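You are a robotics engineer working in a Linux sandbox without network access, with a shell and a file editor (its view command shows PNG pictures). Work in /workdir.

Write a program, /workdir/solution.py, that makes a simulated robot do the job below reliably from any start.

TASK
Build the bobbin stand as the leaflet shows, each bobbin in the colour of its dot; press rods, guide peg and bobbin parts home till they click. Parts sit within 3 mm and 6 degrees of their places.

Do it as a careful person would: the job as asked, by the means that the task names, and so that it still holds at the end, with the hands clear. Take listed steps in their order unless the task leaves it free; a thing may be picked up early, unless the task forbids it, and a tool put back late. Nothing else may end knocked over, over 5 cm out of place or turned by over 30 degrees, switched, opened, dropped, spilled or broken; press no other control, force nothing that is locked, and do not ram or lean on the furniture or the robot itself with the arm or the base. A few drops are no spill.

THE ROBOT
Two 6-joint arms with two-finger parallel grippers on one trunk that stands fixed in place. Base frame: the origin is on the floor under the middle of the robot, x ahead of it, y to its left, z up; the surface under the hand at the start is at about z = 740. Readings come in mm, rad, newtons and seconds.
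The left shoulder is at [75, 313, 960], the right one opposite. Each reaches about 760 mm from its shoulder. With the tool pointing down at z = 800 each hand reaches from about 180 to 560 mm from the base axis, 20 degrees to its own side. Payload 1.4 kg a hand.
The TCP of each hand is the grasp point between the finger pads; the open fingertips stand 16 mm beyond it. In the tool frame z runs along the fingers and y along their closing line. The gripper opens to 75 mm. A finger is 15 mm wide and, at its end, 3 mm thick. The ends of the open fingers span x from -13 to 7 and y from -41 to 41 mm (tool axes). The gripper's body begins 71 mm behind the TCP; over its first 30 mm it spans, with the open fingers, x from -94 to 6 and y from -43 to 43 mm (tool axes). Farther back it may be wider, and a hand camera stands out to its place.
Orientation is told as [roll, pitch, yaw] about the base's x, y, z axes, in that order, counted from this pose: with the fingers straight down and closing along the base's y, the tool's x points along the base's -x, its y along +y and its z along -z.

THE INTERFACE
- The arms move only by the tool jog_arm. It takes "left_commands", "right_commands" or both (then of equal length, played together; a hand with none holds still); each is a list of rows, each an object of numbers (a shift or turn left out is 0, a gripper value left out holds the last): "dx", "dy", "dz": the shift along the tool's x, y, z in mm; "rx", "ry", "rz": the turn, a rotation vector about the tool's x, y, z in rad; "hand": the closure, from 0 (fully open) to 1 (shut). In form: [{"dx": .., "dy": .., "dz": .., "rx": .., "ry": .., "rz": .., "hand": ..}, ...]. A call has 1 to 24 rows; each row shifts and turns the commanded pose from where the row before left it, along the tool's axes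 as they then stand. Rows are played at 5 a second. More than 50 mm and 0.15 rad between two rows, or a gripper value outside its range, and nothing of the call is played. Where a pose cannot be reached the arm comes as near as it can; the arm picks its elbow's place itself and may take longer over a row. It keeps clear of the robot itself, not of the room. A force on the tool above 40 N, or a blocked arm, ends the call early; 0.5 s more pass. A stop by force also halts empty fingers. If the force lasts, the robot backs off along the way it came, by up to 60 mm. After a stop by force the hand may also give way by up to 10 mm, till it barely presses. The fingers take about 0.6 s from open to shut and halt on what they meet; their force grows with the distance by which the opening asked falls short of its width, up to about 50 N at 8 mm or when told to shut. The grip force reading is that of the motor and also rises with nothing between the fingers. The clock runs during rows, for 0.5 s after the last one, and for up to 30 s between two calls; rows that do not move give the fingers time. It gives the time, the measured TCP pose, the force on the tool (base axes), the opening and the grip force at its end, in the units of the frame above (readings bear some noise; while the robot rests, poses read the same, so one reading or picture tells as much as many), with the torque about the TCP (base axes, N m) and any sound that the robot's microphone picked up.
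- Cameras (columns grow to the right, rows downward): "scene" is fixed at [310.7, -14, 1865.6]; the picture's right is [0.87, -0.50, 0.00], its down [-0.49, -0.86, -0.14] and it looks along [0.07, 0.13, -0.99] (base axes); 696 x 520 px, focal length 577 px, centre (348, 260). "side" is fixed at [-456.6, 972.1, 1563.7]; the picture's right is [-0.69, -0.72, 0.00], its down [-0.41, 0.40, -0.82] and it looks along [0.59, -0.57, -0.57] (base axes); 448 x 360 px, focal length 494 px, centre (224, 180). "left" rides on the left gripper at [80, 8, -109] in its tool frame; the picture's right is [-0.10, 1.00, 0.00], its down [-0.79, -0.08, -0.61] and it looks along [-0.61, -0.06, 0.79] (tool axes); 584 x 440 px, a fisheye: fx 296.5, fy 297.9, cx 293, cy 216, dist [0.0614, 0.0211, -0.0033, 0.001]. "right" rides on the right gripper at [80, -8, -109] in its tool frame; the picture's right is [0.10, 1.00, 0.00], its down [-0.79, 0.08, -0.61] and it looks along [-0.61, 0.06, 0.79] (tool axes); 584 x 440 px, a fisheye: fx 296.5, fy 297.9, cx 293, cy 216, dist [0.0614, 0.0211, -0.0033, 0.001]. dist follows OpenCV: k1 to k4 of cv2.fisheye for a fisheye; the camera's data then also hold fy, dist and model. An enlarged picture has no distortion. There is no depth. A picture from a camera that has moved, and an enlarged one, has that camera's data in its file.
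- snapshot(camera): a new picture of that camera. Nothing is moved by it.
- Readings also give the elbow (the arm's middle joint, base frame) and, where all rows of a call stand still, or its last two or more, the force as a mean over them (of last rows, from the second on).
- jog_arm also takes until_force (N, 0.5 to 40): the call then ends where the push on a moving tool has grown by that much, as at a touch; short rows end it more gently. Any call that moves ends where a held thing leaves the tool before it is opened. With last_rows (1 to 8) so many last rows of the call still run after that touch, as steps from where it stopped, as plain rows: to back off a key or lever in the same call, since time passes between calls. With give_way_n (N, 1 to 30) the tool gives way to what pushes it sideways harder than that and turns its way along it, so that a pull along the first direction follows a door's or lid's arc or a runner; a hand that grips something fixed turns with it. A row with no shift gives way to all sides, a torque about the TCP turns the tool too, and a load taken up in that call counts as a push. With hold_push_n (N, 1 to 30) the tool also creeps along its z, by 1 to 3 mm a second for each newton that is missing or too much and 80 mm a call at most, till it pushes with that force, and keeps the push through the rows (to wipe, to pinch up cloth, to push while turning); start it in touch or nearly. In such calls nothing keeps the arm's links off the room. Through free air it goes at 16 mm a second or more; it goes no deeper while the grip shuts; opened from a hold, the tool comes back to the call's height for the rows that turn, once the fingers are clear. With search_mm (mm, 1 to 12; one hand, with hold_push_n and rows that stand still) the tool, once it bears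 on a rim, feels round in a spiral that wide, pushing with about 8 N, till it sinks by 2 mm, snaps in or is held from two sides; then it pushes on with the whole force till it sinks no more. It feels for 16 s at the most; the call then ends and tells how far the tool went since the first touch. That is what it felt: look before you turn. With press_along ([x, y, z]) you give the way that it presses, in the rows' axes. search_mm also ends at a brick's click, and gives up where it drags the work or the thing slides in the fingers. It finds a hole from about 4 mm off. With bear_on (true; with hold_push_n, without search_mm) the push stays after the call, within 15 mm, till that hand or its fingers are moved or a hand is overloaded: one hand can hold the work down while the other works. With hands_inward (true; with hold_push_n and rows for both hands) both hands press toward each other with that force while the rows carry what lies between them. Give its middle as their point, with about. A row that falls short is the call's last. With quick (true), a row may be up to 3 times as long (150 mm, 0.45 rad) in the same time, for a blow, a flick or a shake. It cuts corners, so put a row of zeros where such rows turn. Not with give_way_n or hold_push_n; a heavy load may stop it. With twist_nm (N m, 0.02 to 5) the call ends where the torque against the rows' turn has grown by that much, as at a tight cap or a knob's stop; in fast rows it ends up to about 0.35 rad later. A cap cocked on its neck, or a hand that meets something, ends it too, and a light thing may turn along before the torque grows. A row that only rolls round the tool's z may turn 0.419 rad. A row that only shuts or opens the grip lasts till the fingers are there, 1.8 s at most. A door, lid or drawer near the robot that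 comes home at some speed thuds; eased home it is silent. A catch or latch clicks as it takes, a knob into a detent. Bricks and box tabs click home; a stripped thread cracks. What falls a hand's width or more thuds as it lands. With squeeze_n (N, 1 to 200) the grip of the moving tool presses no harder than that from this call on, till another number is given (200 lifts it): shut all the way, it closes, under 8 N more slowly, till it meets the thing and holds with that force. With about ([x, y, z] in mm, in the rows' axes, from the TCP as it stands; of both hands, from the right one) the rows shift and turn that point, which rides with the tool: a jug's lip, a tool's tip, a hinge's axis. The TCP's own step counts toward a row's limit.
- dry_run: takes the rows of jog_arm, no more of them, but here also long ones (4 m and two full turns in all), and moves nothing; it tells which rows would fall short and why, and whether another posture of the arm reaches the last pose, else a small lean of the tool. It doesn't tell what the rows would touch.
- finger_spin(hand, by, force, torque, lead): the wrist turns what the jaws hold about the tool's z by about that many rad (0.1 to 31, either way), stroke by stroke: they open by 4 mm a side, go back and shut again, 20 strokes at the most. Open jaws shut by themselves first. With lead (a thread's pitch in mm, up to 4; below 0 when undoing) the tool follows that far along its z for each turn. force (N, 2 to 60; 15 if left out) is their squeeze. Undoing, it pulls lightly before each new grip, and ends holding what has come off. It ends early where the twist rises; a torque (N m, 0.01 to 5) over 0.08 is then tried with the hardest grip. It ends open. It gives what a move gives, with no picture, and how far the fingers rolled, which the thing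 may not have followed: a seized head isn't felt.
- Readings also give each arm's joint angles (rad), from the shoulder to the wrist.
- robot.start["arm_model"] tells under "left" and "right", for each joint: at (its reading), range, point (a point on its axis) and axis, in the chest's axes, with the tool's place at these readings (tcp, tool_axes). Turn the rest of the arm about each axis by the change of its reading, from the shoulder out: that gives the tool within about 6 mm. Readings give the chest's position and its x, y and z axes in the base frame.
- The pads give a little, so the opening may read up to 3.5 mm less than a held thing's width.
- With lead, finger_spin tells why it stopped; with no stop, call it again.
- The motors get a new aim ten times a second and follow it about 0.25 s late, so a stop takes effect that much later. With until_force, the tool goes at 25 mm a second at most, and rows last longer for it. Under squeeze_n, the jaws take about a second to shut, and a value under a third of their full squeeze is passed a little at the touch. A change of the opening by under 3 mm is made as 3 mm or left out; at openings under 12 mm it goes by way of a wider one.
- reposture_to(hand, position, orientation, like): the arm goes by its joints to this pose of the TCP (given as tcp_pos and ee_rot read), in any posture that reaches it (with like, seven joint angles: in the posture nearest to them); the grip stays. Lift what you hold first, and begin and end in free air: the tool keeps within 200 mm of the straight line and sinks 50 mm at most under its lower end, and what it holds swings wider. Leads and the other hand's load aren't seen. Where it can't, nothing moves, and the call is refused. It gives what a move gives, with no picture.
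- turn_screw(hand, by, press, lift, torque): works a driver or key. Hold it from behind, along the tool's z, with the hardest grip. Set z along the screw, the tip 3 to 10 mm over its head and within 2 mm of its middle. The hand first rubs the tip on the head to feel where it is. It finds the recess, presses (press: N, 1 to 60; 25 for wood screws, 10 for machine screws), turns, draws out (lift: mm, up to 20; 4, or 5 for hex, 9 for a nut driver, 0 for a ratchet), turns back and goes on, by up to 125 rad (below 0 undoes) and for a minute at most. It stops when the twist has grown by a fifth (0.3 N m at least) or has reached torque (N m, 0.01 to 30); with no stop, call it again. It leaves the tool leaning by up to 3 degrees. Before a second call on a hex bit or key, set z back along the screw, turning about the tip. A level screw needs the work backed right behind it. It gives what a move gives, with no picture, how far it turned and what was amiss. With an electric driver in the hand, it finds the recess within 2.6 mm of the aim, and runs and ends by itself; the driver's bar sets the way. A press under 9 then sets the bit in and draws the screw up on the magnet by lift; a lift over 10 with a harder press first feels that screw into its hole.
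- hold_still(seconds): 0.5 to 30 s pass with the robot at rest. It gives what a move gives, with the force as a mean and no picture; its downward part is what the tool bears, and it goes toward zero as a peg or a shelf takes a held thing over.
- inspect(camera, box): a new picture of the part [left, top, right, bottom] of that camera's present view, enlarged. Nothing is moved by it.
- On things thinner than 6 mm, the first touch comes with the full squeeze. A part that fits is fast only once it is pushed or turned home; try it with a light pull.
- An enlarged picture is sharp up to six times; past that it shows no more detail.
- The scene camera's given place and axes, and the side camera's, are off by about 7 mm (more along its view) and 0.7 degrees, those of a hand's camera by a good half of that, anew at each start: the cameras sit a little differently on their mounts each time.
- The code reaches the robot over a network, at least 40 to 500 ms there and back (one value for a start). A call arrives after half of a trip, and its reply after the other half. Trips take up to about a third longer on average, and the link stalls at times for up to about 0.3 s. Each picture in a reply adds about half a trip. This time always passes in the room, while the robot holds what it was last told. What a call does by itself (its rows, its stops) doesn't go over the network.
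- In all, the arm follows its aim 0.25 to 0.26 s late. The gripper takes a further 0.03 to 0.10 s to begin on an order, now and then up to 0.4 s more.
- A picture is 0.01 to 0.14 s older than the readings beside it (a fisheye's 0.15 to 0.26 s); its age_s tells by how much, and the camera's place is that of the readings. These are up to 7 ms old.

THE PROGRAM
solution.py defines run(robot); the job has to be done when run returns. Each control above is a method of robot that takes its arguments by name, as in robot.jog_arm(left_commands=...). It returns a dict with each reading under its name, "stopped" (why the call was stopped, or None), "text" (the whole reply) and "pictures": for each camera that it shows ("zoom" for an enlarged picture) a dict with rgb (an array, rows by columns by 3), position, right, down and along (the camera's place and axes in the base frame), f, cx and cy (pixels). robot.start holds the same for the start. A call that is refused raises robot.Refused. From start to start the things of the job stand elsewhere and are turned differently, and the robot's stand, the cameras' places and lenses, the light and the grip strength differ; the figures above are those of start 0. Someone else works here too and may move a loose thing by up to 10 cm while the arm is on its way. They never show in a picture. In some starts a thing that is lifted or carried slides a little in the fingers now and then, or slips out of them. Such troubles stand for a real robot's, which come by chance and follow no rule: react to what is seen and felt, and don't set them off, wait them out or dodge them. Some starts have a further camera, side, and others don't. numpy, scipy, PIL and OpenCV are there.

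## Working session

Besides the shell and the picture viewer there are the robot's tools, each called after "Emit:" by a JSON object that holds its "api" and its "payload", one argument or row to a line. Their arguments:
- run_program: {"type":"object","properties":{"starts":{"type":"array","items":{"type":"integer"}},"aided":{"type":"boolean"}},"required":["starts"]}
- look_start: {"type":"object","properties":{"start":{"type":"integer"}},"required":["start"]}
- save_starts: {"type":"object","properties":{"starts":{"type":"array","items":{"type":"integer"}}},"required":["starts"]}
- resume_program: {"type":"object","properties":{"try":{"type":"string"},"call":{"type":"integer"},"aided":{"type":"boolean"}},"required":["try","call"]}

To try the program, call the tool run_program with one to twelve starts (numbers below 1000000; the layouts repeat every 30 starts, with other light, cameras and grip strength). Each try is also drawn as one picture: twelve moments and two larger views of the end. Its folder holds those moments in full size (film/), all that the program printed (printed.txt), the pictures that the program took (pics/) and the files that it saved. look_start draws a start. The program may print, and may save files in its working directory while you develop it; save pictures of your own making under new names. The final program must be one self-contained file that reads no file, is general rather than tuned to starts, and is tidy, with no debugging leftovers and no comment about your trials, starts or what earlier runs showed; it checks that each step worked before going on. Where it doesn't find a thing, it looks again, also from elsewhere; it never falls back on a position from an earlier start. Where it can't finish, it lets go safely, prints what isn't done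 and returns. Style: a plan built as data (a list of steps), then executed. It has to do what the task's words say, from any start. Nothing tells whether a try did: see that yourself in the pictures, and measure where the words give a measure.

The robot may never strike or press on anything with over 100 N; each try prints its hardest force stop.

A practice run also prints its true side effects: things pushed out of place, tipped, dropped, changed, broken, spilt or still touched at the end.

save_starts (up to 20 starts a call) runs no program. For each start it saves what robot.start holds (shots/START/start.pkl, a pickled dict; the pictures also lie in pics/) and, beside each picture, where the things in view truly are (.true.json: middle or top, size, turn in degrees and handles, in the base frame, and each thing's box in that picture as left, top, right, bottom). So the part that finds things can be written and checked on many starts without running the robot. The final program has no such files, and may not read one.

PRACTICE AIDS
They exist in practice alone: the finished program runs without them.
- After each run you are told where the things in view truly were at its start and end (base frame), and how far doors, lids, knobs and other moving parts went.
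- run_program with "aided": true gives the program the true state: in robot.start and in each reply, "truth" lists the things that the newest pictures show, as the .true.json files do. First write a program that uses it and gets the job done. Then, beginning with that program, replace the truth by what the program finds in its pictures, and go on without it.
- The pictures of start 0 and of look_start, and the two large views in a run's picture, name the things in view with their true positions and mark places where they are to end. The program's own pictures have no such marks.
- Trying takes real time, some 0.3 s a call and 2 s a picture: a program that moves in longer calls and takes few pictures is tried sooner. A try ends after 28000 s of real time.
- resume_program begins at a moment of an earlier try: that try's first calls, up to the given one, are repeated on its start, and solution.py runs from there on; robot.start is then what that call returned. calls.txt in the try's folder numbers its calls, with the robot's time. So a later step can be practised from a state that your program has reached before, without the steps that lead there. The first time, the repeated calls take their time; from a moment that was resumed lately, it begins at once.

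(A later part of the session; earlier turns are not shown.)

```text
truly, at the start (base frame, mm): bobbin stand plank middle [423.0, -10.0, 755.0], turned -3.0 degrees; orange bobbin whorl middle [253.0, 467.0, 760.0], turned 85.0 degrees; teal bobbin whorl middle [420.0, 311.0, 760.0], turned 4.0 degrees; purple bobbin whorl middle [355.0, 409.0, 760.0], turned 122.0 degrees; beech top rail middle [404.0, -280.0, 756.0], turned -86.0 degrees; white guide peg middle [321.0, -188.0, 755.0], turned -62.0 degrees; steel bobbin rod middle [493.0, -193.0, 820.0], turned -86.0 degrees; orange bobbin core middle [235.0, -264.0, 763.0], turned 5.0 degrees; orange bobbin end middle [266.0, 293.0, 761.0], turned 88.0 degrees; steel bobbin rod middle [497.0, -243.0, 820.0], turned -86.0 degrees; teal bobbin core middle [279.0, -378.0, 763.0], turned -22.0 degrees; teal bobbin end middle [522.0, 410.0, 761.0], turned -115.0 degrees; steel bobbin rod middle [501.0, -293.0, 820.0], turned -86.0 degrees; purple bobbin core middle [313.0, -239.0, 762.0], turned -177.0 degrees; purple bobbin end middle [233.0, 373.0, 761.0], turned 82.0 degrees; bobbin end tray middle [385.0, 385.0, 748.0], turned -96.0 degrees
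truly, at the end (base frame, mm): bobbin stand plank middle [422.0, -10.0, 755.0], turned -3.0 degrees; orange bobbin whorl middle [253.0, 467.0, 760.0], turned 85.0 degrees; teal bobbin whorl middle [480.0, 80.0, 734.0], turned -144.0 degrees; purple bobbin whorl middle [512.0, 1.0, 784.0], turned -11.0 degrees; beech top rail middle [404.0, -280.0, 756.0], turned -86.0 degrees; white guide peg middle [464.0, -52.0, 787.0], turned -157.0 degrees; steel bobbin rod middle [511.0, 1.0, 826.0], turned -53.0 degrees; orange bobbin core middle [235.0, -264.0, 763.0], turned 5.0 degrees; orange bobbin end middle [266.0, 293.0, 761.0], turned 88.0 degrees; steel bobbin rod middle [423.0, 6.0, 826.0], turned -24.0 degrees; teal bobbin core middle [279.0, -378.0, 763.0], turned -22.0 degrees; teal bobbin end middle [522.0, 410.0, 761.0], turned -115.0 degrees; steel bobbin rod middle [335.0, 10.0, 826.0], turned 4.0 degrees; purple bobbin core middle [315.0, -239.0, 763.0], turned 3.0 degrees; purple bobbin end middle [233.0, 373.0, 761.0], turned 82.0 degrees; bobbin core tray middle [379.0, -282.0, 755.0], turned -86.0 degrees
seated guide peg True 286
seated rod True 364
Trying again: dev drop of the rod.
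seated rod True 516
Trying again: something is in the way of the right hand.
seated rod True 655
seated purple whorl False 732
Trying again: dev drop of the teal whorl.
Trying again: the teal whorl is not to be found.
Trying again: the teal whorl is not to be found.
Trying again: the teal whorl is not to be found.
Trying again: the teal whorl is not to be found.
Trying again: the teal whorl is not to be found.
Trying again: the teal whorl is not to be found.
Trying again: the teal whorl is not to be found.
Trying again: the teal whorl is not to be found.
Trying again: the teal whorl is not to be found.
Trying again: the teal whorl is not to be found.
Trying again: the teal whorl is not to be found.
Trying again: the teal whorl is not to be found.
Trying again: the teal whorl is not to be found.
Giving up: too many attempts have failed.
Not done: the orange whorl is not fitted.
Not done: the teal whorl is not fitted.
Not done: the orange core is not fitted.
Not done: the teal core is not fitted.
Not done: the purple core is not fitted.
Not done: the orange end is not fitted.
Not done: the teal end is not fitted.
Not done: the purple end is not fitted.
Not done: the rail is not fitted.

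start 131: the program ran to its end; ended at 3592 s after 2005 calls; force stops 0; side effects: none; picture: runs/045_start131/film.png
truly, at the start (base frame, mm): bobbin stand plank middle [512.0, 140.0, 755.0], turned 17.0 degrees; orange bobbin whorl middle [401.0, 493.0, 760.0], turned 156.0 degrees; teal bobbin whorl middle [583.0, 391.0, 760.0], turned -96.0 degrees; purple bobbin whorl middle [504.0, 493.0, 760.0], turned 152.0 degrees; beech top rail middle [486.0, -172.0, 756.0], turned -91.0 degrees; white guide peg middle [437.0, -221.0, 755.0], turned 126.0 degrees; steel bobbin rod middle [582.0, -93.0, 820.0], turned -91.0 degrees; orange bobbin core middle [320.0, -209.0, 762.0], turned 20.0 degrees; orange bobbin end middle [351.0, 360.0, 761.0], turned -57.0 degrees; steel bobbin rod middle [582.0, -143.0, 820.0], turned -91.0 degrees; teal bobbin core middle [375.0, -207.0, 762.0], turned -42.0 degrees; teal bobbin end middle [373.0, 590.0, 761.0], turned -23.0 degrees; steel bobbin rod middle [581.0, -193.0, 820.0], turned -91.0 degrees; purple bobbin core middle [438.0, -128.0, 763.0], turned 18.0 degrees; purple bobbin end middle [647.0, 498.0, 761.0], turned -179.0 degrees; bobbin core tray middle [461.0, -171.0, 755.0], turned -91.0 degrees
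truly, at the end (base frame, mm): bobbin stand plank middle [510.0, 141.0, 755.0], turned 17.0 degrees; orange bobbin whorl middle [422.0, 130.0, 784.0], turned 42.0 degrees; teal bobbin whorl middle [506.0, 156.0, 784.0], turned -146.0 degrees; purple bobbin whorl middle [590.0, 182.0, 784.0], turned 90.0 degrees; beech top rail middle [485.0, -170.0, 756.0], turned -90.0 degrees; white guide peg middle [564.0, 115.0, 787.0], turned 123.0 degrees; steel bobbin rod middle [590.0, 182.0, 826.0], turned -54.0 degrees; orange bobbin core middle [422.0, 130.0, 823.0], turned -167.0 degrees; orange bobbin end middle [157.0, 126.0, 62.0], turned -89.0 degrees; steel bobbin rod middle [506.0, 156.0, 826.0], turned -74.0 degrees; teal bobbin core middle [506.0, 156.0, 823.0], turned -146.0 degrees; teal bobbin end middle [506.0, 156.0, 863.0], turned -60.0 degrees; steel bobbin rod middle [422.0, 130.0, 826.0], turned -44.0 degrees; purple bobbin core middle [590.0, 182.0, 823.0], turned 179.0 degrees; purple bobbin end middle [590.0, 182.0, 863.0], turned 174.0 degrees; bobbin core tray middle [460.0, -170.0, 755.0], turned -90.0 degrees
seated guide peg True 285
seated rod True 352
seated rod True 438
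seated rod True 514
seated purple whorl False 574
seated teal whorl False 638
Trying again: dev drop of the orange whorl.
seated orange whorl False 791
seated purple core True 890
Trying again: dev drop of the teal core.
seated teal core True 1069
seated orange core True 1161
seated purple end True 1262
seated teal end True 1353
Trying again: dev drop of the orange end.
Trying again: the orange end is not to be found.
Trying again: the orange end is not to be found.
Trying again: the orange end is not to be found.
Trying again: the orange end is not to be found.
Trying again: the orange end is not to be found.
Trying again: the orange end is not to be found.
Trying again: the orange end is not to be found.
Trying again: the orange end is not to be found.
Trying again: the orange end is not to be found.
Trying again: the orange end is not to be found.
Trying again: the orange end is not to be found.
Trying again: the orange end is not to be found.
Trying again: the orange end is not to be found.
Giving up: too many attempts have failed.
Not done: the orange end is not fitted.
Not done: the rail is not fitted.

start 134: the program ran to its end; ended at 1355 s after 737 calls; force stops 0; side effects: kate core purple on the floor; picture: runs/045_start134/film.png
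truly, at the start (base frame, mm): bobbin stand plank middle [407.0, 135.0, 755.0], turned -24.0 degrees; orange bobbin whorl middle [294.0, 503.0, 760.0], turned -76.0 degrees; teal bobbin whorl middle [533.0, 454.0, 760.0], turned -130.0 degrees; purple bobbin whorl middle [282.0, 341.0, 760.0], turned -36.0 degrees; beech top rail middle [417.0, -215.0, 756.0], turned -95.0 degrees; white guide peg middle [334.0, -122.0, 755.0], turned -151.0 degrees; steel bobbin rod middle [519.0, -144.0, 820.0], turned -95.0 degrees; orange bobbin core middle [327.0, -186.0, 763.0], turned 168.0 degrees; orange bobbin end middle [271.0, 588.0, 756.0], turned 0.0 degrees; steel bobbin rod middle [514.0, -194.0, 820.0], turned -95.0 degrees; teal bobbin core middle [361.0, -263.0, 763.0], turned 156.0 degrees; teal bobbin end middle [463.0, 560.0, 761.0], turned 33.0 degrees; steel bobbin rod middle [510.0, -244.0, 820.0], turned -95.0 degrees; purple bobbin core middle [270.0, -143.0, 763.0], turned 33.0 degrees; purple bobbin end middle [422.0, 421.0, 761.0], turned -123.0 degrees; bobbin core tray middle [392.0, -213.0, 755.0], turned -95.0 degrees
truly, at the end (base frame, mm): bobbin stand plank middle [406.0, 136.0, 755.0], turned -24.0 degrees; orange bobbin whorl middle [293.0, 503.0, 760.0], turned -76.0 degrees; teal bobbin whorl middle [532.0, 454.0, 760.0], turned -130.0 degrees; purple bobbin whorl middle [281.0, 340.0, 760.0], turned -36.0 degrees; beech top rail middle [196.0, -54.0, 765.0], turned -65.0 degrees; white guide peg middle [430.0, 81.0, 787.0], turned -104.0 degrees; steel bobbin rod middle [493.0, 114.0, 826.0], turned -80.0 degrees; orange bobbin core middle [123.0, -56.0, 750.0], turned -126.0 degrees; orange bobbin end middle [271.0, 587.0, 756.0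], turned 0.0 degrees; steel bobbin rod middle [631.0, -63.0, 744.0], turned -131.0 degrees; teal bobbin end middle [462.0, 559.0, 761.0], turned 33.0 degrees; steel bobbin rod middle [412.0, 150.0, 826.0], turned -86.0 degrees; purple bobbin core middle [-389.0, -288.0, 17.0], turned 57.0 degrees; purple bobbin end middle [421.0, 421.0, 761.0], turned -123.0 degrees; bobbin end tray middle [387.0, 452.0, 748.0], turned -85.0 degrees; bobbin core tray middle [271.0, 14.0, 787.0], turned -33.0 degrees
seated guide peg True 266
Trying again: dev drop of the rod.
seated rod True 435
Trying again: the rod is not where it was.
seated rod True 554
Trying again: the rod is not where it was.
Trying again: the rod is not where it was.
Trying again: the rod is not where it was.
Trying again: the rod is not where it was.
Trying again: the rod is not where it was.
Trying again: the grip on the rod is 0 mm wide.
Trying again: a move was stopped: stopped in row 15 (right hand): the held thing left the tool; the commanded pose is now the measured one.
Trying again: a move was stopped: stopped in row 3 (left hand): the held thing left the tool; the commanded pose is now the measured one.
Trying again: there is no way to take the rod.
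Trying again: there is no way to take the rod.
Trying again: there is no way to take the rod.
Trying again: there is no way to take the rod.
Trying again: there is no way to take the rod.
Trying again: there is no way to take the rod.
Giving up: too many attempts have failed.
Not done: the rod is not fitted.
Not done: the orange whorl is not fitted.
Not done: the teal whorl is not fitted.
Not done: the purple whorl is not fitted.
Not done: the orange core is not fitted.
Not done: the teal core is not fitted.
Not done: the purple core is not fitted.
Not done: the orange end is not fitted.
Not done: the teal end is not fitted.
Not done: the purple end is not fitted.
Not done: the rail is not fitted.

start 136: the program ran to its end; ended at 3215 s after 1762 calls; force stops 0; side effects: none; picture: runs/045_start136/film.png
truly, at the start (base frame, mm): bobbin stand plank middle [430.0, 83.0, 755.0], turned -17.0 degrees; orange bobbin whorl middle [278.0, 522.0, 760.0], turned 159.0 degrees; teal bobbin whorl middle [525.0, 336.0, 760.0], turned 171.0 degrees; purple bobbin whorl middle [414.0, 519.0, 760.0], turned 147.0 degrees; beech top rail middle [427.0, -212.0, 756.0], turned -90.0 degrees; white guide peg middle [553.0, -309.0, 758.0], turned -161.0 degrees; steel bobbin rod middle [521.0, -131.0, 820.0], turned -90.0 degrees; orange bobbin core middle [284.0, -262.0, 763.0], turned -11.0 degrees; orange bobbin end middle [309.0, 421.0, 761.0], turned -75.0 degrees; steel bobbin rod middle [522.0, -181.0, 820.0], turned -90.0 degrees; teal bobbin core middle [476.0, -220.0, 762.0], turned -46.0 degrees; teal bobbin end middle [544.0, 500.0, 761.0], turned 94.0 degrees; steel bobbin rod middle [522.0, -231.0, 820.0], turned -90.0 degrees;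 purple bobbin core middle [381.0, -219.0, 763.0], turned 155.0 degrees; purple bobbin end middle [387.0, 359.0, 761.0], turned 69.0 degrees; bobbin core tray middle [402.0, -212.0, 755.0], turned -90.0 degrees
truly, at the end (base frame, mm): bobbin stand plank middle [429.0, 82.0, 755.0], turned -17.0 degrees; orange bobbin whorl middle [350.0, 123.0, 784.0], turned -3.0 degrees; teal bobbin whorl middle [434.0, 98.0, 784.0], turned -9.0 degrees; purple bobbin whorl middle [518.0, 72.0, 784.0], turned 152.0 degrees; beech top rail middle [398.0, -18.0, 750.0], turned 161.0 degrees; white guide peg middle [460.0, 31.0, 787.0], turned -147.0 degrees; steel bobbin rod middle [434.0, 98.0, 826.0], turned -47.0 degrees; orange bobbin core middle [350.0, 123.0, 823.0], turned -57.0 degrees; orange bobbin end middle [350.0, 123.0, 863.0], turned -145.0 degrees; steel bobbin rod middle [349.0, 123.0, 826.0], turned -37.0 degrees; teal bobbin core middle [434.0, 98.0, 823.0], turned -62.0 degrees; teal bobbin end middle [434.0, 98.0, 863.0], turned 21.0 degrees; steel bobbin rod middle [518.0, 72.0, 826.0], turned -67.0 degrees; purple bobbin core middle [518.0, 72.0, 823.0], turned -18.0 degrees; purple bobbin end middle [518.0, 72.0, 863.0], turned 66.0 degrees; bobbin core tray middle [402.0, -212.0, 755.0], turned -90.0 degrees
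seated guide peg True 290
seated rod True 378
seated rod True 454
seated rod True 534
Trying again: dev drop of the purple whorl.
seated purple whorl False 684
seated teal whorl False 774
seated orange whorl False 851
Trying again: dev drop of the purple core.
Trying again: the purple core is not where it was.
seated purple core True 1150
seated teal core True 1251
seated orange core True 1370
seated purple end True 1469
Trying again: dev drop of the teal end.
seated teal end True 1741
seated orange end True 1865
Trying again: dev drop of the rail.
Giving up: too many attempts have failed.
Not done: the rail is not fitted.

start 139: the program ran to its end; ended at 1832 s after 1110 calls; force stops 0; side effects: none; picture: runs/045_start139/film.png
truly, at the start (base frame, mm): bobbin stand plank middle [530.0, 104.0, 755.0], turned -73.0 degrees; orange bobbin whorl middle [323.0, 495.0, 760.0], turned 99.0 degrees; teal bobbin whorl middle [585.0, 361.0, 760.0], turned 36.0 degrees; purple bobbin whorl middle [469.0, 517.0, 760.0], turned -133.0 degrees; beech top rail middle [525.0, -245.0, 756.0], turned -106.0 degrees; white guide peg middle [368.0, -276.0, 755.0], turned 76.0 degrees; steel bobbin rod middle [639.0, -193.0, 820.0], turned -106.0 degrees; orange bobbin core middle [379.0, -149.0, 763.0], turned -14.0 degrees; orange bobbin end middle [341.0, 346.0, 761.0], turned 154.0 degrees; steel bobbin rod middle [625.0, -241.0, 820.0], turned -106.0 degrees; teal bobbin core middle [445.0, -285.0, 763.0], turned -28.0 degrees; teal bobbin end middle [579.0, 513.0, 761.0], turned -20.0 degrees; steel bobbin rod middle [611.0, -290.0, 820.0], turned -106.0 degrees; purple bobbin core middle [482.0, -133.0, 763.0], turned 41.0 degrees; purple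 bobbin end middle [464.0, 377.0, 762.0], turned -92.0 degrees; bobbin end tray middle [466.0, 437.0, 748.0], turned -92.0 degrees
truly, at the end (base frame, mm): bobbin stand plank middle [530.0, 104.0, 755.0], turned -73.0 degrees; orange bobbin whorl middle [519.0, 193.0, 784.0], turned 134.0 degrees; teal bobbin whorl middle [545.0, 108.0, 784.0], turned 3.0 degrees; purple bobbin whorl middle [571.0, 25.0, 784.0], turned 170.0 degrees; beech top rail middle [545.0, 109.0, 898.0], turned -72.0 degrees; white guide peg middle [504.0, 50.0, 787.0], turned 118.0 degrees; steel bobbin rod middle [519.0, 193.0, 826.0], turned -73.0 degrees; orange bobbin core middle [519.0, 193.0, 823.0], turned 98.0 degrees; orange bobbin end middle [519.0, 193.0, 863.0], turned 101.0 degrees; steel bobbin rod middle [545.0, 109.0, 826.0], turned -43.0 degrees; teal bobbin core middle [545.0, 108.0, 823.0], turned -127.0 degrees; teal bobbin end middle [545.0, 108.0, 863.0], turned -42.0 degrees; steel bobbin rod middle [571.0, 25.0, 826.0], turned -73.0 degrees; purple bobbin core middle [571.0, 25.0, 823.0], turned -59.0 degrees; purple bobbin end middle [571.0, 25.0, 863.0], turned -147.0 degrees; bobbin end tray middle [466.0, 437.0, 748.0], turned -92.0 degrees
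Trying again: dev drop of the guide peg.
seated guide peg True 329
seated rod True 401
seated rod True 473
seated rod True 532
seated purple whorl False 606
seated teal whorl False 673
Trying again: dev drop of the orange whorl.
Trying again: the left arm cannot reach there.
seated orange whorl False 927
seated orange core True 1037
seated teal core True 1134
seated purple core True 1239
Trying again: dev drop of the purple end.
seated purple end True 1528
seated teal end True 1619
seated orange end True 1720
seated rail False 1819
The bobbin stand is built.

start 126: the program ran to its end; ended at 1594 s after 1088 calls; force stops 0; side effects: none; picture: runs/045_start126/film.png
truly, at the start (base frame, mm): bobbin stand plank middle [455.0, 113.0, 755.0], turned -125.0 degrees; orange bobbin whorl middle [247.0, 462.0, 760.0], turned 49.0 degrees; teal bobbin whorl middle [491.0, 361.0, 760.0], turned 166.0 degrees; purple bobbin whorl middle [385.0, 512.0, 760.0], turned 34.0 degrees; beech top rail middle [414.0, -222.0, 756.0], turned -89.0 degrees; white guide peg middle [489.0, -264.0, 755.0], turned 172.0 degrees; steel bobbin rod middle [510.0, -140.0, 820.0], turned -84.0 degrees; orange bobbin core middle [351.0, -218.0, 763.0], turned -139.0 degrees; orange bobbin end middle [276.0, 348.0, 761.0], turned -9.0 degrees; steel bobbin rod middle [516.0, -189.0, 820.0], turned -84.0 degrees; teal bobbin core middle [294.0, -309.0, 763.0], turned 67.0 degrees; teal bobbin end middle [487.0, 515.0, 761.0], turned 137.0 degrees; steel bobbin rod middle [521.0, -239.0, 820.0], turned -84.0 degrees; purple bobbin core middle [268.0, -223.0, 763.0], turned 14.0 degrees; purple bobbin end middle [396.0, 374.0, 762.0], turned -87.0 degrees; bobbin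 end tray middle [393.0, 434.0, 748.0], turned -87.0 degrees
truly, at the end (base frame, mm): bobbin stand plank middle [451.0, 114.0, 755.0], turned -124.0 degrees; orange bobbin whorl middle [514.0, 179.0, 784.0], turned 179.0 degrees; teal bobbin whorl middle [465.0, 106.0, 784.0], turned -141.0 degrees; purple bobbin whorl middle [416.0, 32.0, 784.0], turned -7.0 degrees; beech top rail middle [465.0, 106.0, 898.0], turned -124.0 degrees; white guide peg middle [394.0, 100.0, 787.0], turned -120.0 degrees; steel bobbin rod middle [513.0, 179.0, 826.0], turned -54.0 degrees; orange bobbin core middle [514.0, 179.0, 823.0], turned -114.0 degrees; orange bobbin end middle [514.0, 179.0, 863.0], turned -30.0 degrees; steel bobbin rod middle [465.0, 106.0, 826.0], turned -63.0 degrees; teal bobbin core middle [465.0, 106.0, 823.0], turned -141.0 degrees; teal bobbin end middle [465.0, 106.0, 863.0], turned -46.0 degrees; steel bobbin rod middle [416.0, 32.0, 826.0], turned -44.0 degrees; purple bobbin core middle [416.0, 32.0, 823.0], turned -57.0 degrees; purple bobbin end middle [416.0, 32.0, 863.0], turned -141.0 degrees; bobbin core tray middle [399.0, -232.0, 755.0], turned -83.0 degrees
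seated guide peg True 273
seated rod True 356
seated rod True 434
seated rod True 505
seated orange whorl False 565
Trying again: dev drop of the teal whorl.
seated teal whorl False 718
seated purple whorl False 789
Trying again: dev drop of the orange core.
Trying again: a move was stopped: stopped in row 8 (left hand): the arm was blocked; the commanded pose is now the measured one.
seated teal core True 1084
seated purple core True 1171
seated orange end True 1262
Trying again: dev drop of the teal end.
seated teal end True 1420
seated purple end True 1511
seated rail False 1582
The bobbin stand is built.

start 137: the program ran to its end; ended at 3836 s after 1916 calls; force stops 1, the hardest at 40 N; side effects: none; picture: runs/045_start137/film.png
truly, at the start (base frame, mm): bobbin stand plank middle [488.0, -75.0, 755.0], turned 50.0 degrees; orange bobbin whorl middle [339.0, 347.0, 760.0], turned 133.0 degrees; teal bobbin whorl middle [544.0, 225.0, 760.0], turned -85.0 degrees; purple bobbin whorl middle [451.0, 358.0, 760.0], turned -37.0 degrees; beech top rail middle [467.0, -403.0, 756.0], turned -87.0 degrees; white guide peg middle [359.0, -323.0, 755.0], turned -130.0 degrees; steel bobbin rod middle [557.0, -318.0, 820.0], turned -87.0 degrees; orange bobbin core middle [517.0, -405.0, 762.0], turned 49.0 degrees; orange bobbin end middle [298.0, 219.0, 761.0], turned -175.0 degrees; steel bobbin rod middle [560.0, -368.0, 820.0], turned -87.0 degrees; teal bobbin core middle [386.0, -506.0, 763.0], turned 82.0 degrees; teal bobbin end middle [612.0, 370.0, 756.0], turned 36.0 degrees; steel bobbin rod middle [563.0, -417.0, 820.0], turned -87.0 degrees; purple bobbin core middle [292.0, -330.0, 763.0], turned 12.0 degrees;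 purple bobbin end middle [453.0, 177.0, 761.0], turned -92.0 degrees; bobbin end tray middle [435.0, 277.0, 748.0], turned -85.0 degrees
truly, at the end (base frame, mm): bobbin stand plank middle [487.0, -76.0, 755.0], turned 51.0 degrees; orange bobbin whorl middle [418.0, -134.0, 784.0], turned -85.0 degrees; teal bobbin whorl middle [555.0, 228.0, 760.0], turned -105.0 degrees; purple bobbin whorl middle [642.0, 594.0, 705.0], turned -112.0 degrees; beech top rail middle [434.0, -439.0, 757.0], turned -87.0 degrees; white guide peg middle [546.0, -67.0, 787.0], turned 126.0 degrees; steel bobbin rod middle [474.0, -66.0, 826.0], turned -59.0 degrees; orange bobbin core middle [464.0, -366.0, 762.0], turned 164.0 degrees; orange bobbin end middle [467.0, 245.0, 762.0], turned -101.0 degrees; steel bobbin rod middle [530.0, 3.0, 826.0], turned -69.0 degrees; teal bobbin core middle [377.0, -60.0, 756.0], turned 92.0 degrees; teal bobbin end middle [604.0, 372.0, 755.0], turned 45.0 degrees; steel bobbin rod middle [419.0, -134.0, 826.0], turned 111.0 degrees; purple bobbin core middle [239.0, -342.0, 763.0], turned 173.0 degrees; purple bobbin end middle [559.0, 142.0, 761.0], turned -13.0 degrees; bobbin end tray middle [409.0, 206.0, 748.0], turned -91.0 degrees
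seated guide peg True 216
seated rod True 303
seated rod True 368
Trying again: dev drop of the rod.
Trying again: the grip on the rod is 0 mm wide.
Trying again: the rod is not over its place.
Trying again: the rod is not to be seen in the fingers.
Trying again: the rod is not to be seen in the fingers.
Trying again: the rod is not where it was.
Trying again: the rod is not where it was.
Trying again: something is in the way of the left hand.
Trying again: a move was stopped: stopped in row 11 (right hand): the held thing left the tool; the commanded pose is now the measured one.
Trying again: the grip on the rod is 0 mm wide.
Trying again: a move was stopped: stopped in row 7 (right hand): the held thing left the tool; the commanded pose is now the measured one.
Trying again: a move was stopped: stopped in row 7 (right hand): the held thing left the tool; the commanded pose is now the measured one.
seated rod True 1290
seated orange whorl False 1367
Trying again: dev drop of the purple whorl.
Trying again: the purple whorl is not to be found.
Trying again: the purple whorl is not to be found.
Trying again: the purple whorl is not to be found.
Trying again: the purple whorl is not to be found.
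Trying again: the purple whorl is not to be found.
Trying again: the purple whorl is not to be found.
Trying again: the purple whorl is not to be found.
Trying again: the purple whorl is not to be found.
Trying again: the purple whorl is not to be found.
Trying again: the purple whorl is not to be found.
Trying again: the purple whorl is not to be found.
Trying again: the purple whorl is not to be found.
Trying again: the purple whorl is not to be found.
Giving up: too many attempts have failed.
Not done: the teal whorl is not fitted.
Not done: the purple whorl is not fitted.
Not done: the orange core is not fitted.
Not done: the teal core is not fitted.
Not done: the purple core is not fitted.
Not done: the orange end is not fitted.
Not done: the teal end is not fitted.
Not done: the purple end is not fitted.
Not done: the rail is not fitted.

start 133: the program ran to its end; ended at 1878 s after 1230 calls; force stops 0; side effects: none; picture: runs/045_start133/film.png
truly, at the start (base frame, mm): bobbin stand plank middle [446.0, 77.0, 755.0], turned -178.0 degrees; orange bobbin whorl middle [319.0, 470.0, 760.0], turned -66.0 degrees; teal bobbin whorl middle [521.0, 342.0, 760.0], turned 38.0 degrees; purple bobbin whorl middle [421.0, 513.0, 760.0], turned 158.0 degrees; beech top rail middle [463.0, -243.0, 756.0], turned 124.0 degrees; white guide peg middle [586.0, -233.0, 760.0], turned -128.0 degrees; steel bobbin rod middle [538.0, -134.0, 820.0], turned -85.0 degrees; orange bobbin core middle [309.0, -186.0, 762.0], turned 50.0 degrees; orange bobbin end middle [302.0, 352.0, 761.0], turned -78.0 degrees; steel bobbin rod middle [543.0, -183.0, 820.0], turned -85.0 degrees; teal bobbin core middle [315.0, -142.0, 762.0], turned -142.0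 degrees; teal bobbin end middle [610.0, 443.0, 761.0], turned -59.0 degrees; steel bobbin rod middle [547.0, -233.0, 820.0], turned -85.0 degrees; purple bobbin core middle [372.0, -127.0, 763.0], turned -92.0 degrees; purple bobbin end middle [428.0, 378.0, 761.0], turned 26.0 degrees; bobbin end tray middle [449.0, 413.0, 748.0], turned -104.0 degrees
truly, at the end (base frame, mm): bobbin stand plank middle [445.0, 77.0, 755.0], turned -177.0 degrees; orange bobbin whorl middle [534.0, 64.0, 784.0], turned 42.0 degrees; teal bobbin whorl middle [446.0, 60.0, 784.0], turned -30.0 degrees; purple bobbin whorl middle [358.0, 57.0, 784.0], turned -104.0 degrees; beech top rail middle [446.0, 60.0, 898.0], turned -178.0 degrees; white guide peg middle [399.0, 115.0, 787.0], turned -62.0 degrees; steel bobbin rod middle [446.0, 61.0, 826.0], turned -58.0 degrees; orange bobbin core middle [534.0, 64.0, 823.0], turned 177.0 degrees; orange bobbin end middle [534.0, 64.0, 863.0], turned 176.0 degrees; steel bobbin rod middle [534.0, 64.0, 826.0], turned -68.0 degrees; teal bobbin core middle [446.0, 60.0, 823.0], turned 90.0 degrees; teal bobbin end middle [446.0, 60.0, 863.0], turned -95.0 degrees; steel bobbin rod middle [358.0, 57.0, 826.0], turned -137.0 degrees; purple bobbin core middle [358.0, 57.0, 823.0], turned -135.0 degrees; purple bobbin end middle [358.0, 57.0, 863.0], turned -51.0 degrees; bobbin core tray middle [426.0, -224.0, 755.0], turned -85.0 degrees
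Trying again: dev drop of the guide peg.
seated guide peg True 362
seated rod True 429
seated rod True 511
seated rod True 561
Trying again: dev drop of the orange whorl.
seated orange whorl False 705
seated teal whorl False 766
Trying again: a move was stopped: stopped in row 8 (left hand): the held thing left the tool; the commanded pose is now the measured one.
Trying again: the left arm fell short.
seated purple whorl False 908
seated orange core True 996
seated teal core True 1134
seated purple core True 1258
seated orange end True 1360
seated teal end True 1454
Trying again: dev drop of the purple end.
seated purple end True 1615
Trying again: dev drop of the rail.
seated rail False 1866
The bobbin stand is built.

start 121: the program ran to its end; ended at 1827 s after 1052 calls; force stops 0; side effects: none; picture: runs/045_start121/film.png
truly, at the start (base frame, mm): bobbin stand plank middle [396.0, 42.0, 755.0], turned -10.0 degrees; orange bobbin whorl middle [259.0, 385.0, 760.0], turned 134.0 degrees; teal bobbin whorl middle [469.0, 257.0, 760.0], turned -60.0 degrees; purple bobbin whorl middle [392.0, 418.0, 760.0], turned 74.0 degrees; beech top rail middle [423.0, -306.0, 756.0], turned -82.0 degrees; white guide peg middle [456.0, -302.0, 755.0], turned 153.0 degrees; steel bobbin rod middle [506.0, -213.0, 820.0], turned -82.0 degrees; orange bobbin core middle [277.0, -320.0, 763.0], turned 5.0 degrees; orange bobbin end middle [537.0, 468.0, 761.0], turned 154.0 degrees; steel bobbin rod middle [513.0, -263.0, 820.0], turned -82.0 degrees; teal bobbin core middle [368.0, -266.0, 763.0], turned 106.0 degrees; teal bobbin end middle [502.0, 378.0, 761.0], turned -83.0 degrees; steel bobbin rod middle [520.0, -312.0, 820.0], turned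 -82.0 degrees; purple bobbin core middle [260.0, -239.0, 762.0], turned 23.0 degrees; purple bobbin end middle [379.0, 282.0, 761.0], turned -173.0 degrees; bobbin end tray middle [399.0, 340.0, 748.0], turned -83.0 degrees
truly, at the end (base frame, mm): bobbin stand plank middle [396.0, 41.0, 755.0], turned -9.0 degrees; orange bobbin whorl middle [312.0, 71.0, 784.0], turned 160.0 degrees; teal bobbin whorl middle [399.0, 57.0, 784.0], turned -100.0 degrees; purple bobbin whorl middle [485.0, 43.0, 784.0], turned -31.0 degrees; beech top rail middle [398.0, 57.0, 898.0], turned -9.0 degrees; white guide peg middle [433.0, -5.0, 787.0], turned -153.0 degrees; steel bobbin rod middle [312.0, 72.0, 826.0], turned -19.0 degrees; orange bobbin core middle [312.0, 71.0, 823.0], turned 180.0 degrees; orange bobbin end middle [312.0, 71.0, 863.0], turned 86.0 degrees; steel bobbin rod middle [398.0, 57.0, 826.0], turned -30.0 degrees; teal bobbin core middle [399.0, 57.0, 823.0], turned 133.0 degrees; teal bobbin end middle [399.0, 57.0, 863.0], turned -132.0 degrees; steel bobbin rod middle [485.0, 43.0, 826.0], turned -49.0 degrees; purple bobbin core middle [485.0, 43.0, 823.0], turned -169.0 degrees; purple bobbin end middle [485.0, 43.0, 863.0], turned -170.0 degrees; bobbin end tray middle [399.0, 340.0, 748.0], turned -83.0 degrees
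seated guide peg True 319
seated rod True 398
seated rod True 483
seated rod True 568
seated purple whorl False 642
Trying again: dev drop of the teal whorl.
seated teal whorl False 812
seated orange whorl False 888
seated purple core True 984
Trying again: dev drop of the teal core.
seated teal core True 1167
seated orange core True 1285
Trying again: dev drop of the purple end.
seated purple end True 1518
seated teal end True 1624
seated orange end True 1732
seated rail False 1812
The bobbin stand is built.
```

```bash
cd /workdir; awk '/^DROP/{f=1} f' runs/045_start134/trace.txt | grep -v -E "spare|followed|settle|neighbour|plank|pic |bear|dip|watch|offset|in hand|CHECKP|guess (orange|teal|purple|rail)" | cut -c1-190 | head -75
```

```text
DROP rod [ 483.62 -149.53  927.02] [ 0.01 -0.    1.  ]
!! 303.2 thud None
TROUBLE dev drop of the rod
tray 1.03 0.77 380.0 -214.0 264.0
  guess rod 1.0 0.79 [ 504.61 -144.89  819.83] 
  guess rod 1.0 0.53 [ 498.8 -245.9  822.7] 
  guess rod 0.56 0.71 [ 421.44 -231.19  789.75] 
examine rod [0.82 0.55 0.84 0.75 0.84 0.84 0.84] [-8.32 -1.84 -0.68 -0.08 -0.02 -0.01] [-0. -0.  1.]
=== rod left -0.51 55 55 seat 349.4
round 0.82 77 [-8.58  0.93 -0.47]
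sharpen rod 0.83 0.89 121 [ 7.4  -0.58  1.14 -0.14 -2.31 -0.  ]
sharpen rod 0.95 0.65 218 [ 1.7   1.65  0.14 -0.13 -0.59 -0.  ]
grip 6.8 [-0.23  0.28 -0.16]
feel 0.92 74 [-0.79  0.22  0.13 -0.16 -1.25  0.14]
feel 0.93 73 [-0.03 -0.03  0.02  0.01 -0.02 -0.  ]
measure 0.88 187 0.95 670 [-0.6 -0.1  1.8  0.4 -0.1 -0.2] [-0.6  0.1  0.1  0.   0.2 -0. ]
measure 0.9 194 0.97 756 [-0.1  0.9  0.1 -0.3  0.1 -0.1] [ 0.  -0.   0.1  0.   0.   0. ]
!! 426.8 snap None
=== rod right -0.54 33 35 seat 435.4
round 0.83 69 [-1.02  0.22 -1.91]
TROUBLE the rod is not where it was
tray 1.01 0.8 378.0 -214.0 264.0
  guess rod 1.0 0.89 [ 495.8  -244.12  821.57] 
  guess rod 1.0 0.28 [ 506.15 -144.54  822.7 ] 
  guess rod 0.62 0.65 [ 279.51 -340.67  744.51] 
examine rod [0.97 0.33 0.34 0.97 0.97 0.96 0.38] [-0.31  1.25 -1.62 -0.   -0.18 -0.  ] [-0. -0.  1.]
=== rod right -0.65 35 35 seat 489.9
round 0.8 66 [-2.14 -0.18 -0.17]
sharpen rod 0.92 0.92 130 [ 0.4   0.1   1.73  0.08 -0.99  0.  ]
sharpen rod 0.89 0.91 258 [-0.91 -1.63 -0.09 -0.    0.05  0.  ]
grip 6.8 [0.39 0.14 0.23]
feel 0.98 94 [-0.08  0.03 -0.59 -0.05 -0.15  0.03]
feel 0.97 97 [ 0.12 -0.    0.54 -0.   -0.17  0.  ]
measure 0.83 209 0.96 624 [-0.1  2.3  1.4  0.  -0.2 -0. ] [-0.5 -1.2  0.7  0.2  0.   0.1]
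measure 0.9 223 0.96 654 [ 0. -0. -0.  0. -0. -0.] [ 0.  -0.4  0.  -0.   0.   0. ]
!! 544.6 snap None
=== rod right -2.21 -21 70 seat 554.0
round 0.51 81 [ 0.4  -0.09 -0.28]
sharpen rod 0.26 0.34 91 [ 0.08  4.78  0.05 -1.42 -0.43 -0.  ]
TROUBLE the rod is not where it was
tray 1.03 0.86 378.0 -214.0 264.0
  guess rod 0.67 0.63 [ 461.37 -356.07  748.16] 
examine rod [0.59 0.33 0.35 0.6  0.59 0.51 0.3 ] [-1.85 -6.83  1.54 -0.07  0.36  0.03] [-1.    0.09 -0.01]
=== rod right -3.8 0 90 seat 607.8
round 0.57 46 [ 1.8  -2.55 -1.85]
sharpen rod 0.37 0.28 71 [-0.62  3.28  0.27  0.15  0.52 -0.  ]
TROUBLE the rod is not where it was
tray 1.01 0.85 378.0 -214.0 264.0
  guess rod 0.66 0.74 [ 465.22 -357.49  743.73] 
examine rod [0.75 0.74 0.69 0.73 0.8  0.69 0.75] [-9.2  -8.1   2.07 -0.22  0.66 -0.04] [-1.    0.09 -0.  ]
=== rod right -4.44 15 15 rest 657.5
round 0.41 41 [-1.8   4.27  1.32]
sharpen rod 0.14 0.12 95 [-1.64 -6.42 -1.39 -0.34  1.76  0.01]
TROUBLE the rod is not where it was
tray 1.01 0.87 378.0 -214.0 264.0
  guess rod 0.69 0.76 [ 462.59 -357.91  748.27] 
examine rod [0.7  0.33 0.5  0.66 0.68 0.51 0.3 ] [-5.62 -8.56  1.11 -0.15  3.56  0.19] [-1.    0.09 -0.  ]
=== rod right -5.42 0 90 seat 718.2
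round 0.54 37 [-0.06 -1.78 -0.24]
sharpen rod 0.27 0.31 49 [-0.21  3.21  0.01  0.23  0.02  0.  ]
TROUBLE the rod is not where it was
tray 1.02 0.87 378.0 -214.0 264.0
  guess rod 0.66 0.76 [ 463.82 -357.86  748.03] 
examine rod [0.66 0.34 0.31 0.67 0.63 0.47 0.3 ] [-8.12 -8.96  0.75 -0.24  4.18 -0.02] [-1.    0.09 -0.01]
=== rod right -4.66 41 40 rest 779.8
round 0.27 44 [-0.62 -1.72 -0.74]
sharpen rod 0.46 0.46 212 [ 0.04  1.97 -0.03 -0.53 -0.61 -0.01]
sharpen rod 0.06 0.1 236 [-0.1  -2.14 -0.21 -0.21  0.14 -0.  ]
TROUBLE the rod is not where it was
tray 1.0 0.85 378.0 -214.0 264.0
  guess rod 1.0 0.33 [ 493.95 -246.9   821.46] 
  guess rod 0.64 0.61 [ 456.22 -356.62  757.25] 
examine rod [0.5  0.25 0.29 0.52 0.36 0.24 0.27] [-16.55  -7.01   2.8    0.25   9.82  -0.07] [-1.    0.09 -0.01]
=== rod right -5.22 40 40 rest 848.7
round 0.59 82 [-1.57 -2.87 -0.66]
```

View /workdir/runs/045_start134/film.png

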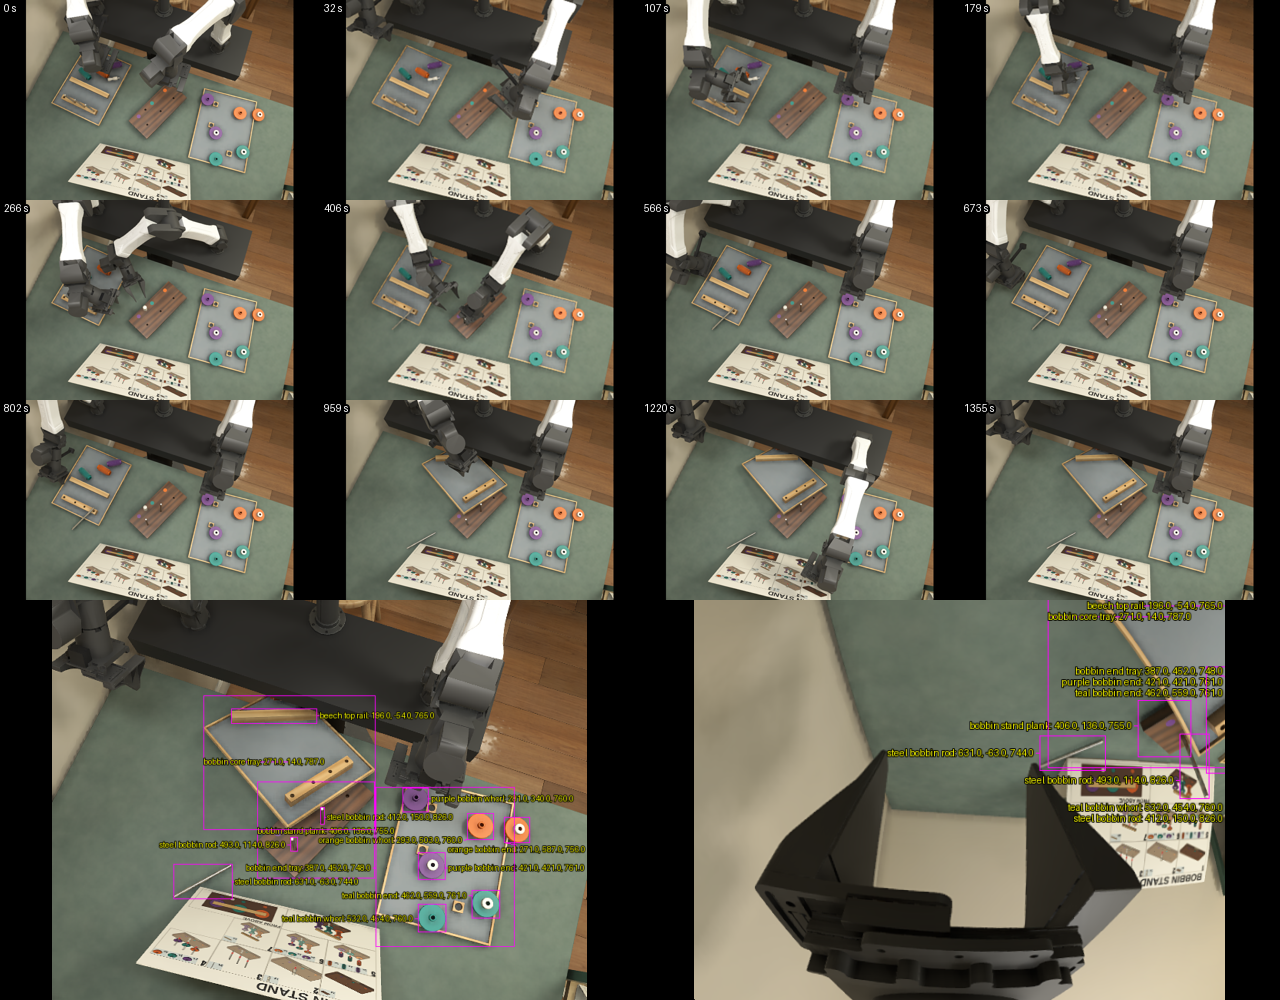

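```bash
cd /workdir && awk '/^DROP/{f=1} f' runs/045_start134/trace.txt | grep -E "grip|feel|TROUBLE|guess rod|examine" | grep -v spare | cut -c1-170 | sed -n 36,56p; echo ======; awk '/^DROP/{f=1} f' runs/045_start137/trace.txt | grep -v -E "spare|followed|settle|neighbour|plank|pic |bear|dip|watch|offset|in hand|CHECKP|guess (orange|teal|purple|rail)" | cut -c1-170 | head -84
```

```text
examine rod [0.49 0.33 0.36 0.68 0.65 0.65 0.34] [-4.9  -8.45  0.88  0.   -0.1   0.02] [-1.    0.09 -0.01]
grip 5.2 [-0.61 -0.41  1.25]
feel 0.6 70 [ 0.12  0.56 -0.02 -0.64  0.92  0.57]
feel 0.54 76 [ 1.19 -0.63  4.44  0.8   4.72  0.15]
feel 0.75 159 [  4.26   0.28  19.44  -0.39 -45.76   4.18]
TROUBLE a move was stopped: stopped in row 15 (right hand): the held thing left the tool; the commanded pose is now the measured one
  guess rod 0.53 0.75 [204.94 444.87 751.34] 
examine rod [0.65 0.34 0.46 0.56 0.55 0.48 0.34] [ 2.23  1.34  0.25  0.04 -0.1  -0.01] [-0.08  1.    0.  ]
grip 4.4 [-0.54 -0.24  0.39]
TROUBLE a move was stopped: stopped in row 3 (left hand): the held thing left the tool; the commanded pose is now the measured one
  guess rod 0.53 0.56 [671.11 363.36 774.96] 
examine rod [0.35 0.24 0.33 0.38 0.3  0.27 0.11] [ 3.25  3.28 -0.52 -0.13 -4.47 -0.01] [0.99 0.12 0.  ]
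  guess rod 0.52 0.83 [701.6  365.33 745.34] 
examine rod [0.84 0.27 0.28 0.86 0.86 0.31 0.28] [ 4.49 -2.91 -1.41 -0.51 -4.62 -0.02] [0.99 0.12 0.  ]
TROUBLE there is no way to take the rod
  guess rod 0.79 0.66 [705.93 364.27 744.72] 
examine rod [0.66 0.25 0.25 0.67 0.63 0.3  0.37] [-2.69  0.17 -2.91 -0.    0.02  0.  ] [0.99 0.12 0.  ]
TROUBLE there is no way to take the rod
  guess rod 0.54 0.8 [691.11 364.11 749.67] 
examine rod [0.65 0.41 0.39 0.65 0.64 0.43 0.46] [ 4.6  -1.55 -1.05 -0.5  -1.73 -0.  ] [0.99 0.13 0.01]
TROUBLE there is no way to take the rod
======
DROP rod [ 467.39 -177.88  801.28] [0.   0.01 1.  ]
TROUBLE dev drop of the rod
tray 0.99 0.76 452.0 -414.0 274.0
  guess rod 0.59 0.76 [ 461.23 -385.86  761.66] 
examine rod [0.24 0.47 0.59 0.61 0.21 0.33 0.37] [  0.58 -11.19   1.86  -3.45  -8.88  -0.1 ] [-0.06  1.   -0.  ]
=== rod right -2.76 -20 70 seat 439.4
round 0.45 66 [-0.58 -0.2  -0.11]
sharpen rod 0.5 0.5 124 [ 0.34 -0.02  0.04 -0.05 -0.43  0.  ]
sharpen rod 0.48 0.49 248 [ 0.42  0.5   0.21 -0.07 -0.44  0.  ]
grip 0.0 [ 0.72 -0.32 -0.31]
TROUBLE the grip on the rod is 0 mm wide
tray 0.99 0.78 452.0 -412.0 274.0
  guess rod 0.68 0.73 [ 173.54 -525.24  756.15] 
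examine rod [0.04 0.08 0.04 0.04 0.05 0.04 0.05] [  2.49  -2.38  -3.38  -0.82 -19.3   -0.12] [0.87 0.03 0.49]
tray 1.07 0.84 452.0 -412.0 274.0
  guess rod 0.69 0.94 [ 416.62 -282.35  749.6 ] 
examine rod [0.74 0.33 0.85 0.82 0.84 0.84 0.47] [-4.7  -2.57  3.18  0.36  1.71  0.06] [ 1.    0.06 -0.  ]
=== rod right -2.36 40 -50 seat 575.5
round 0.67 73 [-0.35 -0.13 -0.64]
sharpen rod 0.79 0.8 216 [-2.04 -0.45 -0.25 -0.07  0.85 -0.  ]
sharpen rod 0.96 0.84 352 [-0.21 -0.12  0.54 -0.05 -0.12  0.  ]
!! 587.0 None stopped in row 1 (right hand): the force on the tool passed its limit at 40 N (the readings are from after the stop); the commanded pose is now the measured
grip 6.8 [-2.31 -0.35  3.64]
feel 0.44 208 [-0.16 -0.35  0.26  0.2   1.71 -0.45]
feel 0.48 147 [  1.    -0.34   2.09   0.49 -20.34   0.21]
  slid 0.44 208 0.6 176 14.0 [-0.17 -0.01 34.33]
feel 0.11 111 [ 0.28  0.13  0.16 -1.17 -1.81 -1.04]
feel 0.17 98 [  1.16   0.52  -1.05  -1.05 -10.25  -0.26]
grope [22. 19. 18. 17. 16. 15.] [-18.21   0.96  15.66  -0.82  28.85  -0.36]
feel 0.7 168 [-20.69   1.54  15.39  -1.61  24.84  -0.89]
  slid 0.7 168 0.79 155 5.0 [-0.39 -0.08 -9.07]
measure 0.54 320 0.97 570 [ 0.5  2.2 -0.8  0.3  0.1 -0.1] [-0.1 -0.5  0.5 -0.1 -0.3  0.6]
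TROUBLE the rod is not over its place
feel 0.58 204 [-1.21  0.24  0.68  0.58  2.66  0.27]
feel 0.62 184 [-0.22  0.16 -1.81  0.64  2.86  0.27]
  slid 0.44 337 0.46 397 9.65 [ 0.57  0.06 -9.26]
measure 0.46 397 0.94 482 [ 0.6  2.  -0.1  0.5  0.1 -0. ] [ 0.5  1.1  1.7 -0.2  0.   0.1]
  slid 0.36 349 0.43 338 18.56 [  0.22   0.04 -16.06]
measure 0.43 338 0.95 498 [-0. -0.  0.  0. -0.  0.] [-1.2 -0.3 -0.6  0.  -0.   0.2]
feel 0.51 208 [ 0.18 -0.   -0.22  0.02  0.17  0.  ]
feel 0.46 159 [ 1.23 -0.1  -2.67  0.08  0.49  0.01]
measure 0.37 339 0.96 499 [ 0.6  2.  -0.   0.5  0.1 -0. ] [-0.6  0.7  1.1 -0.1  0.   0.3]
TROUBLE the rod is not to be seen in the fingers
feel 0.3 212 [-0.46  0.02  0.04 -0.04  1.97 -0.02]
feel 0.34 143 [ 3.52  0.04  0.14 -0.03 -0.47 -0.  ]
grope [40. 24. 19. 16. 14. 13.] [  6.04  -0.45 -14.85  -0.07   0.8    0.06]
feel 0.35 224 [  8.    -0.33 -13.91  -0.05  -0.12   0.09]
feel 0.15 173 [  1.89  -0.54 -14.12  -0.27   3.28  -0.04]
measure 0.27 309 0.94 622 [ 0.5  2.4 -0.9  0.3  0.1 -0.1] [-1.5 -0.7  0.4  0.1 -0.2  0.3]
feel 0.28 213 [-0.44  0.03 -0.08 -0.06  2.03 -0.02]
feel 0.2 201 [ 2.53  0.01 -1.8   0.36  4.04  0.15]
grope [42. 27. 22. 20. 18. 17.] [  5.9   -0.45 -14.87  -0.06   0.69   0.07]
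feel 0.36 235 [  8.49  -0.32 -13.74  -0.06   0.39   0.09]
feel 0.11 166 [  4.78  -0.94 -16.26  -0.28   3.59  -0.13]
  slid 0.36 235 0.49 182 5.0 [ -0.66  -0.27 -38.39]
measure 0.22 257 0.93 590 [ 0.4  2.5 -1.1  0.3  0.1 -0.1] [-1.2 -0.7  0.4  0.1 -0.2  0.3]
TROUBLE the rod is not to be seen in the fingers
tray 1.0 0.77 454.0 -414.0 274.0
  guess rod 0.69 0.89 [539.62 139.89 750.96] 
examine rod [0.85 0.17 0.83 0.85 0.81 0.83 0.19] [-7.99 -3.16 -2.07 -2.36  2.71 -0.08] [ 1.    0.09 -0.  ]
=== rod right -3.2 40 -50 seat 749.6
round 0.6 78 [-0.84 -0.25 -0.4 ]
sharpen rod 0.43 0.43 277 [-0.09 -0.13  0.42  0.18  0.81  0.  ]
sharpen rod 0.37 0.39 554 [ 1.19  0.66  0.36  0.01 -0.52 -0.  ]
TROUBLE the rod is not where it was
tray 0.99 0.94 442.0 268.0 276.0
  guess rod 0.55 0.65 [549.91 150.23 744.09] 
examine rod [0.55 0.32 0.64 0.67 0.66 0.42 0.34] [-6.6   0.01 -1.94 -0.01  0.32 -0.  ] [1.   0.09 0.  ]
=== rod left -3.97 40 -50 seat 817.1
round 0.52 60 [-0.22  0.18 -0.53]
sharpen rod 0.28 0.32 88 [ 0.14  2.35  0.04 -0.44 -0.2   0.  ]
TROUBLE the rod is not where it was
tray 0.99 0.93 442.0 270.0 276.0
  guess rod 0.58 0.62 [489.79 144.74 743.05] 
examine rod [0.96 0.32 0.86 0.06 0.93 0.87 0.33] [0.23 1.99 1.12 0.09 0.31 0.01] [1.   0.09 0.  ]
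=== rod left -4.49 0 90 seat 868.5
round 0.76 21 [ 0.33 -3.1   0.17]
sharpen rod 0.98 0.98 45 [-0.   -0.02 -0.    0.02 -0.   -0.  ]
sharpen rod 0.93 0.95 92 [ 0.55 -0.19  0.29  0.09 -0.62  0.  ]
TROUBLE something is in the way of the left hand
tray 1.04 0.92 442.0 268.0 276.0
  guess rod 0.58 0.61 [364.69 125.87 749.93] 
examine rod [0.77 0.25 0.28 0.24 0.27 0.46 0.27] [-2.74  7.25 -1.37 -0.45  2.87 -0.03] [1.   0.09 0.01]
=== rod right -2.66 30 -60 seat 924.4
```

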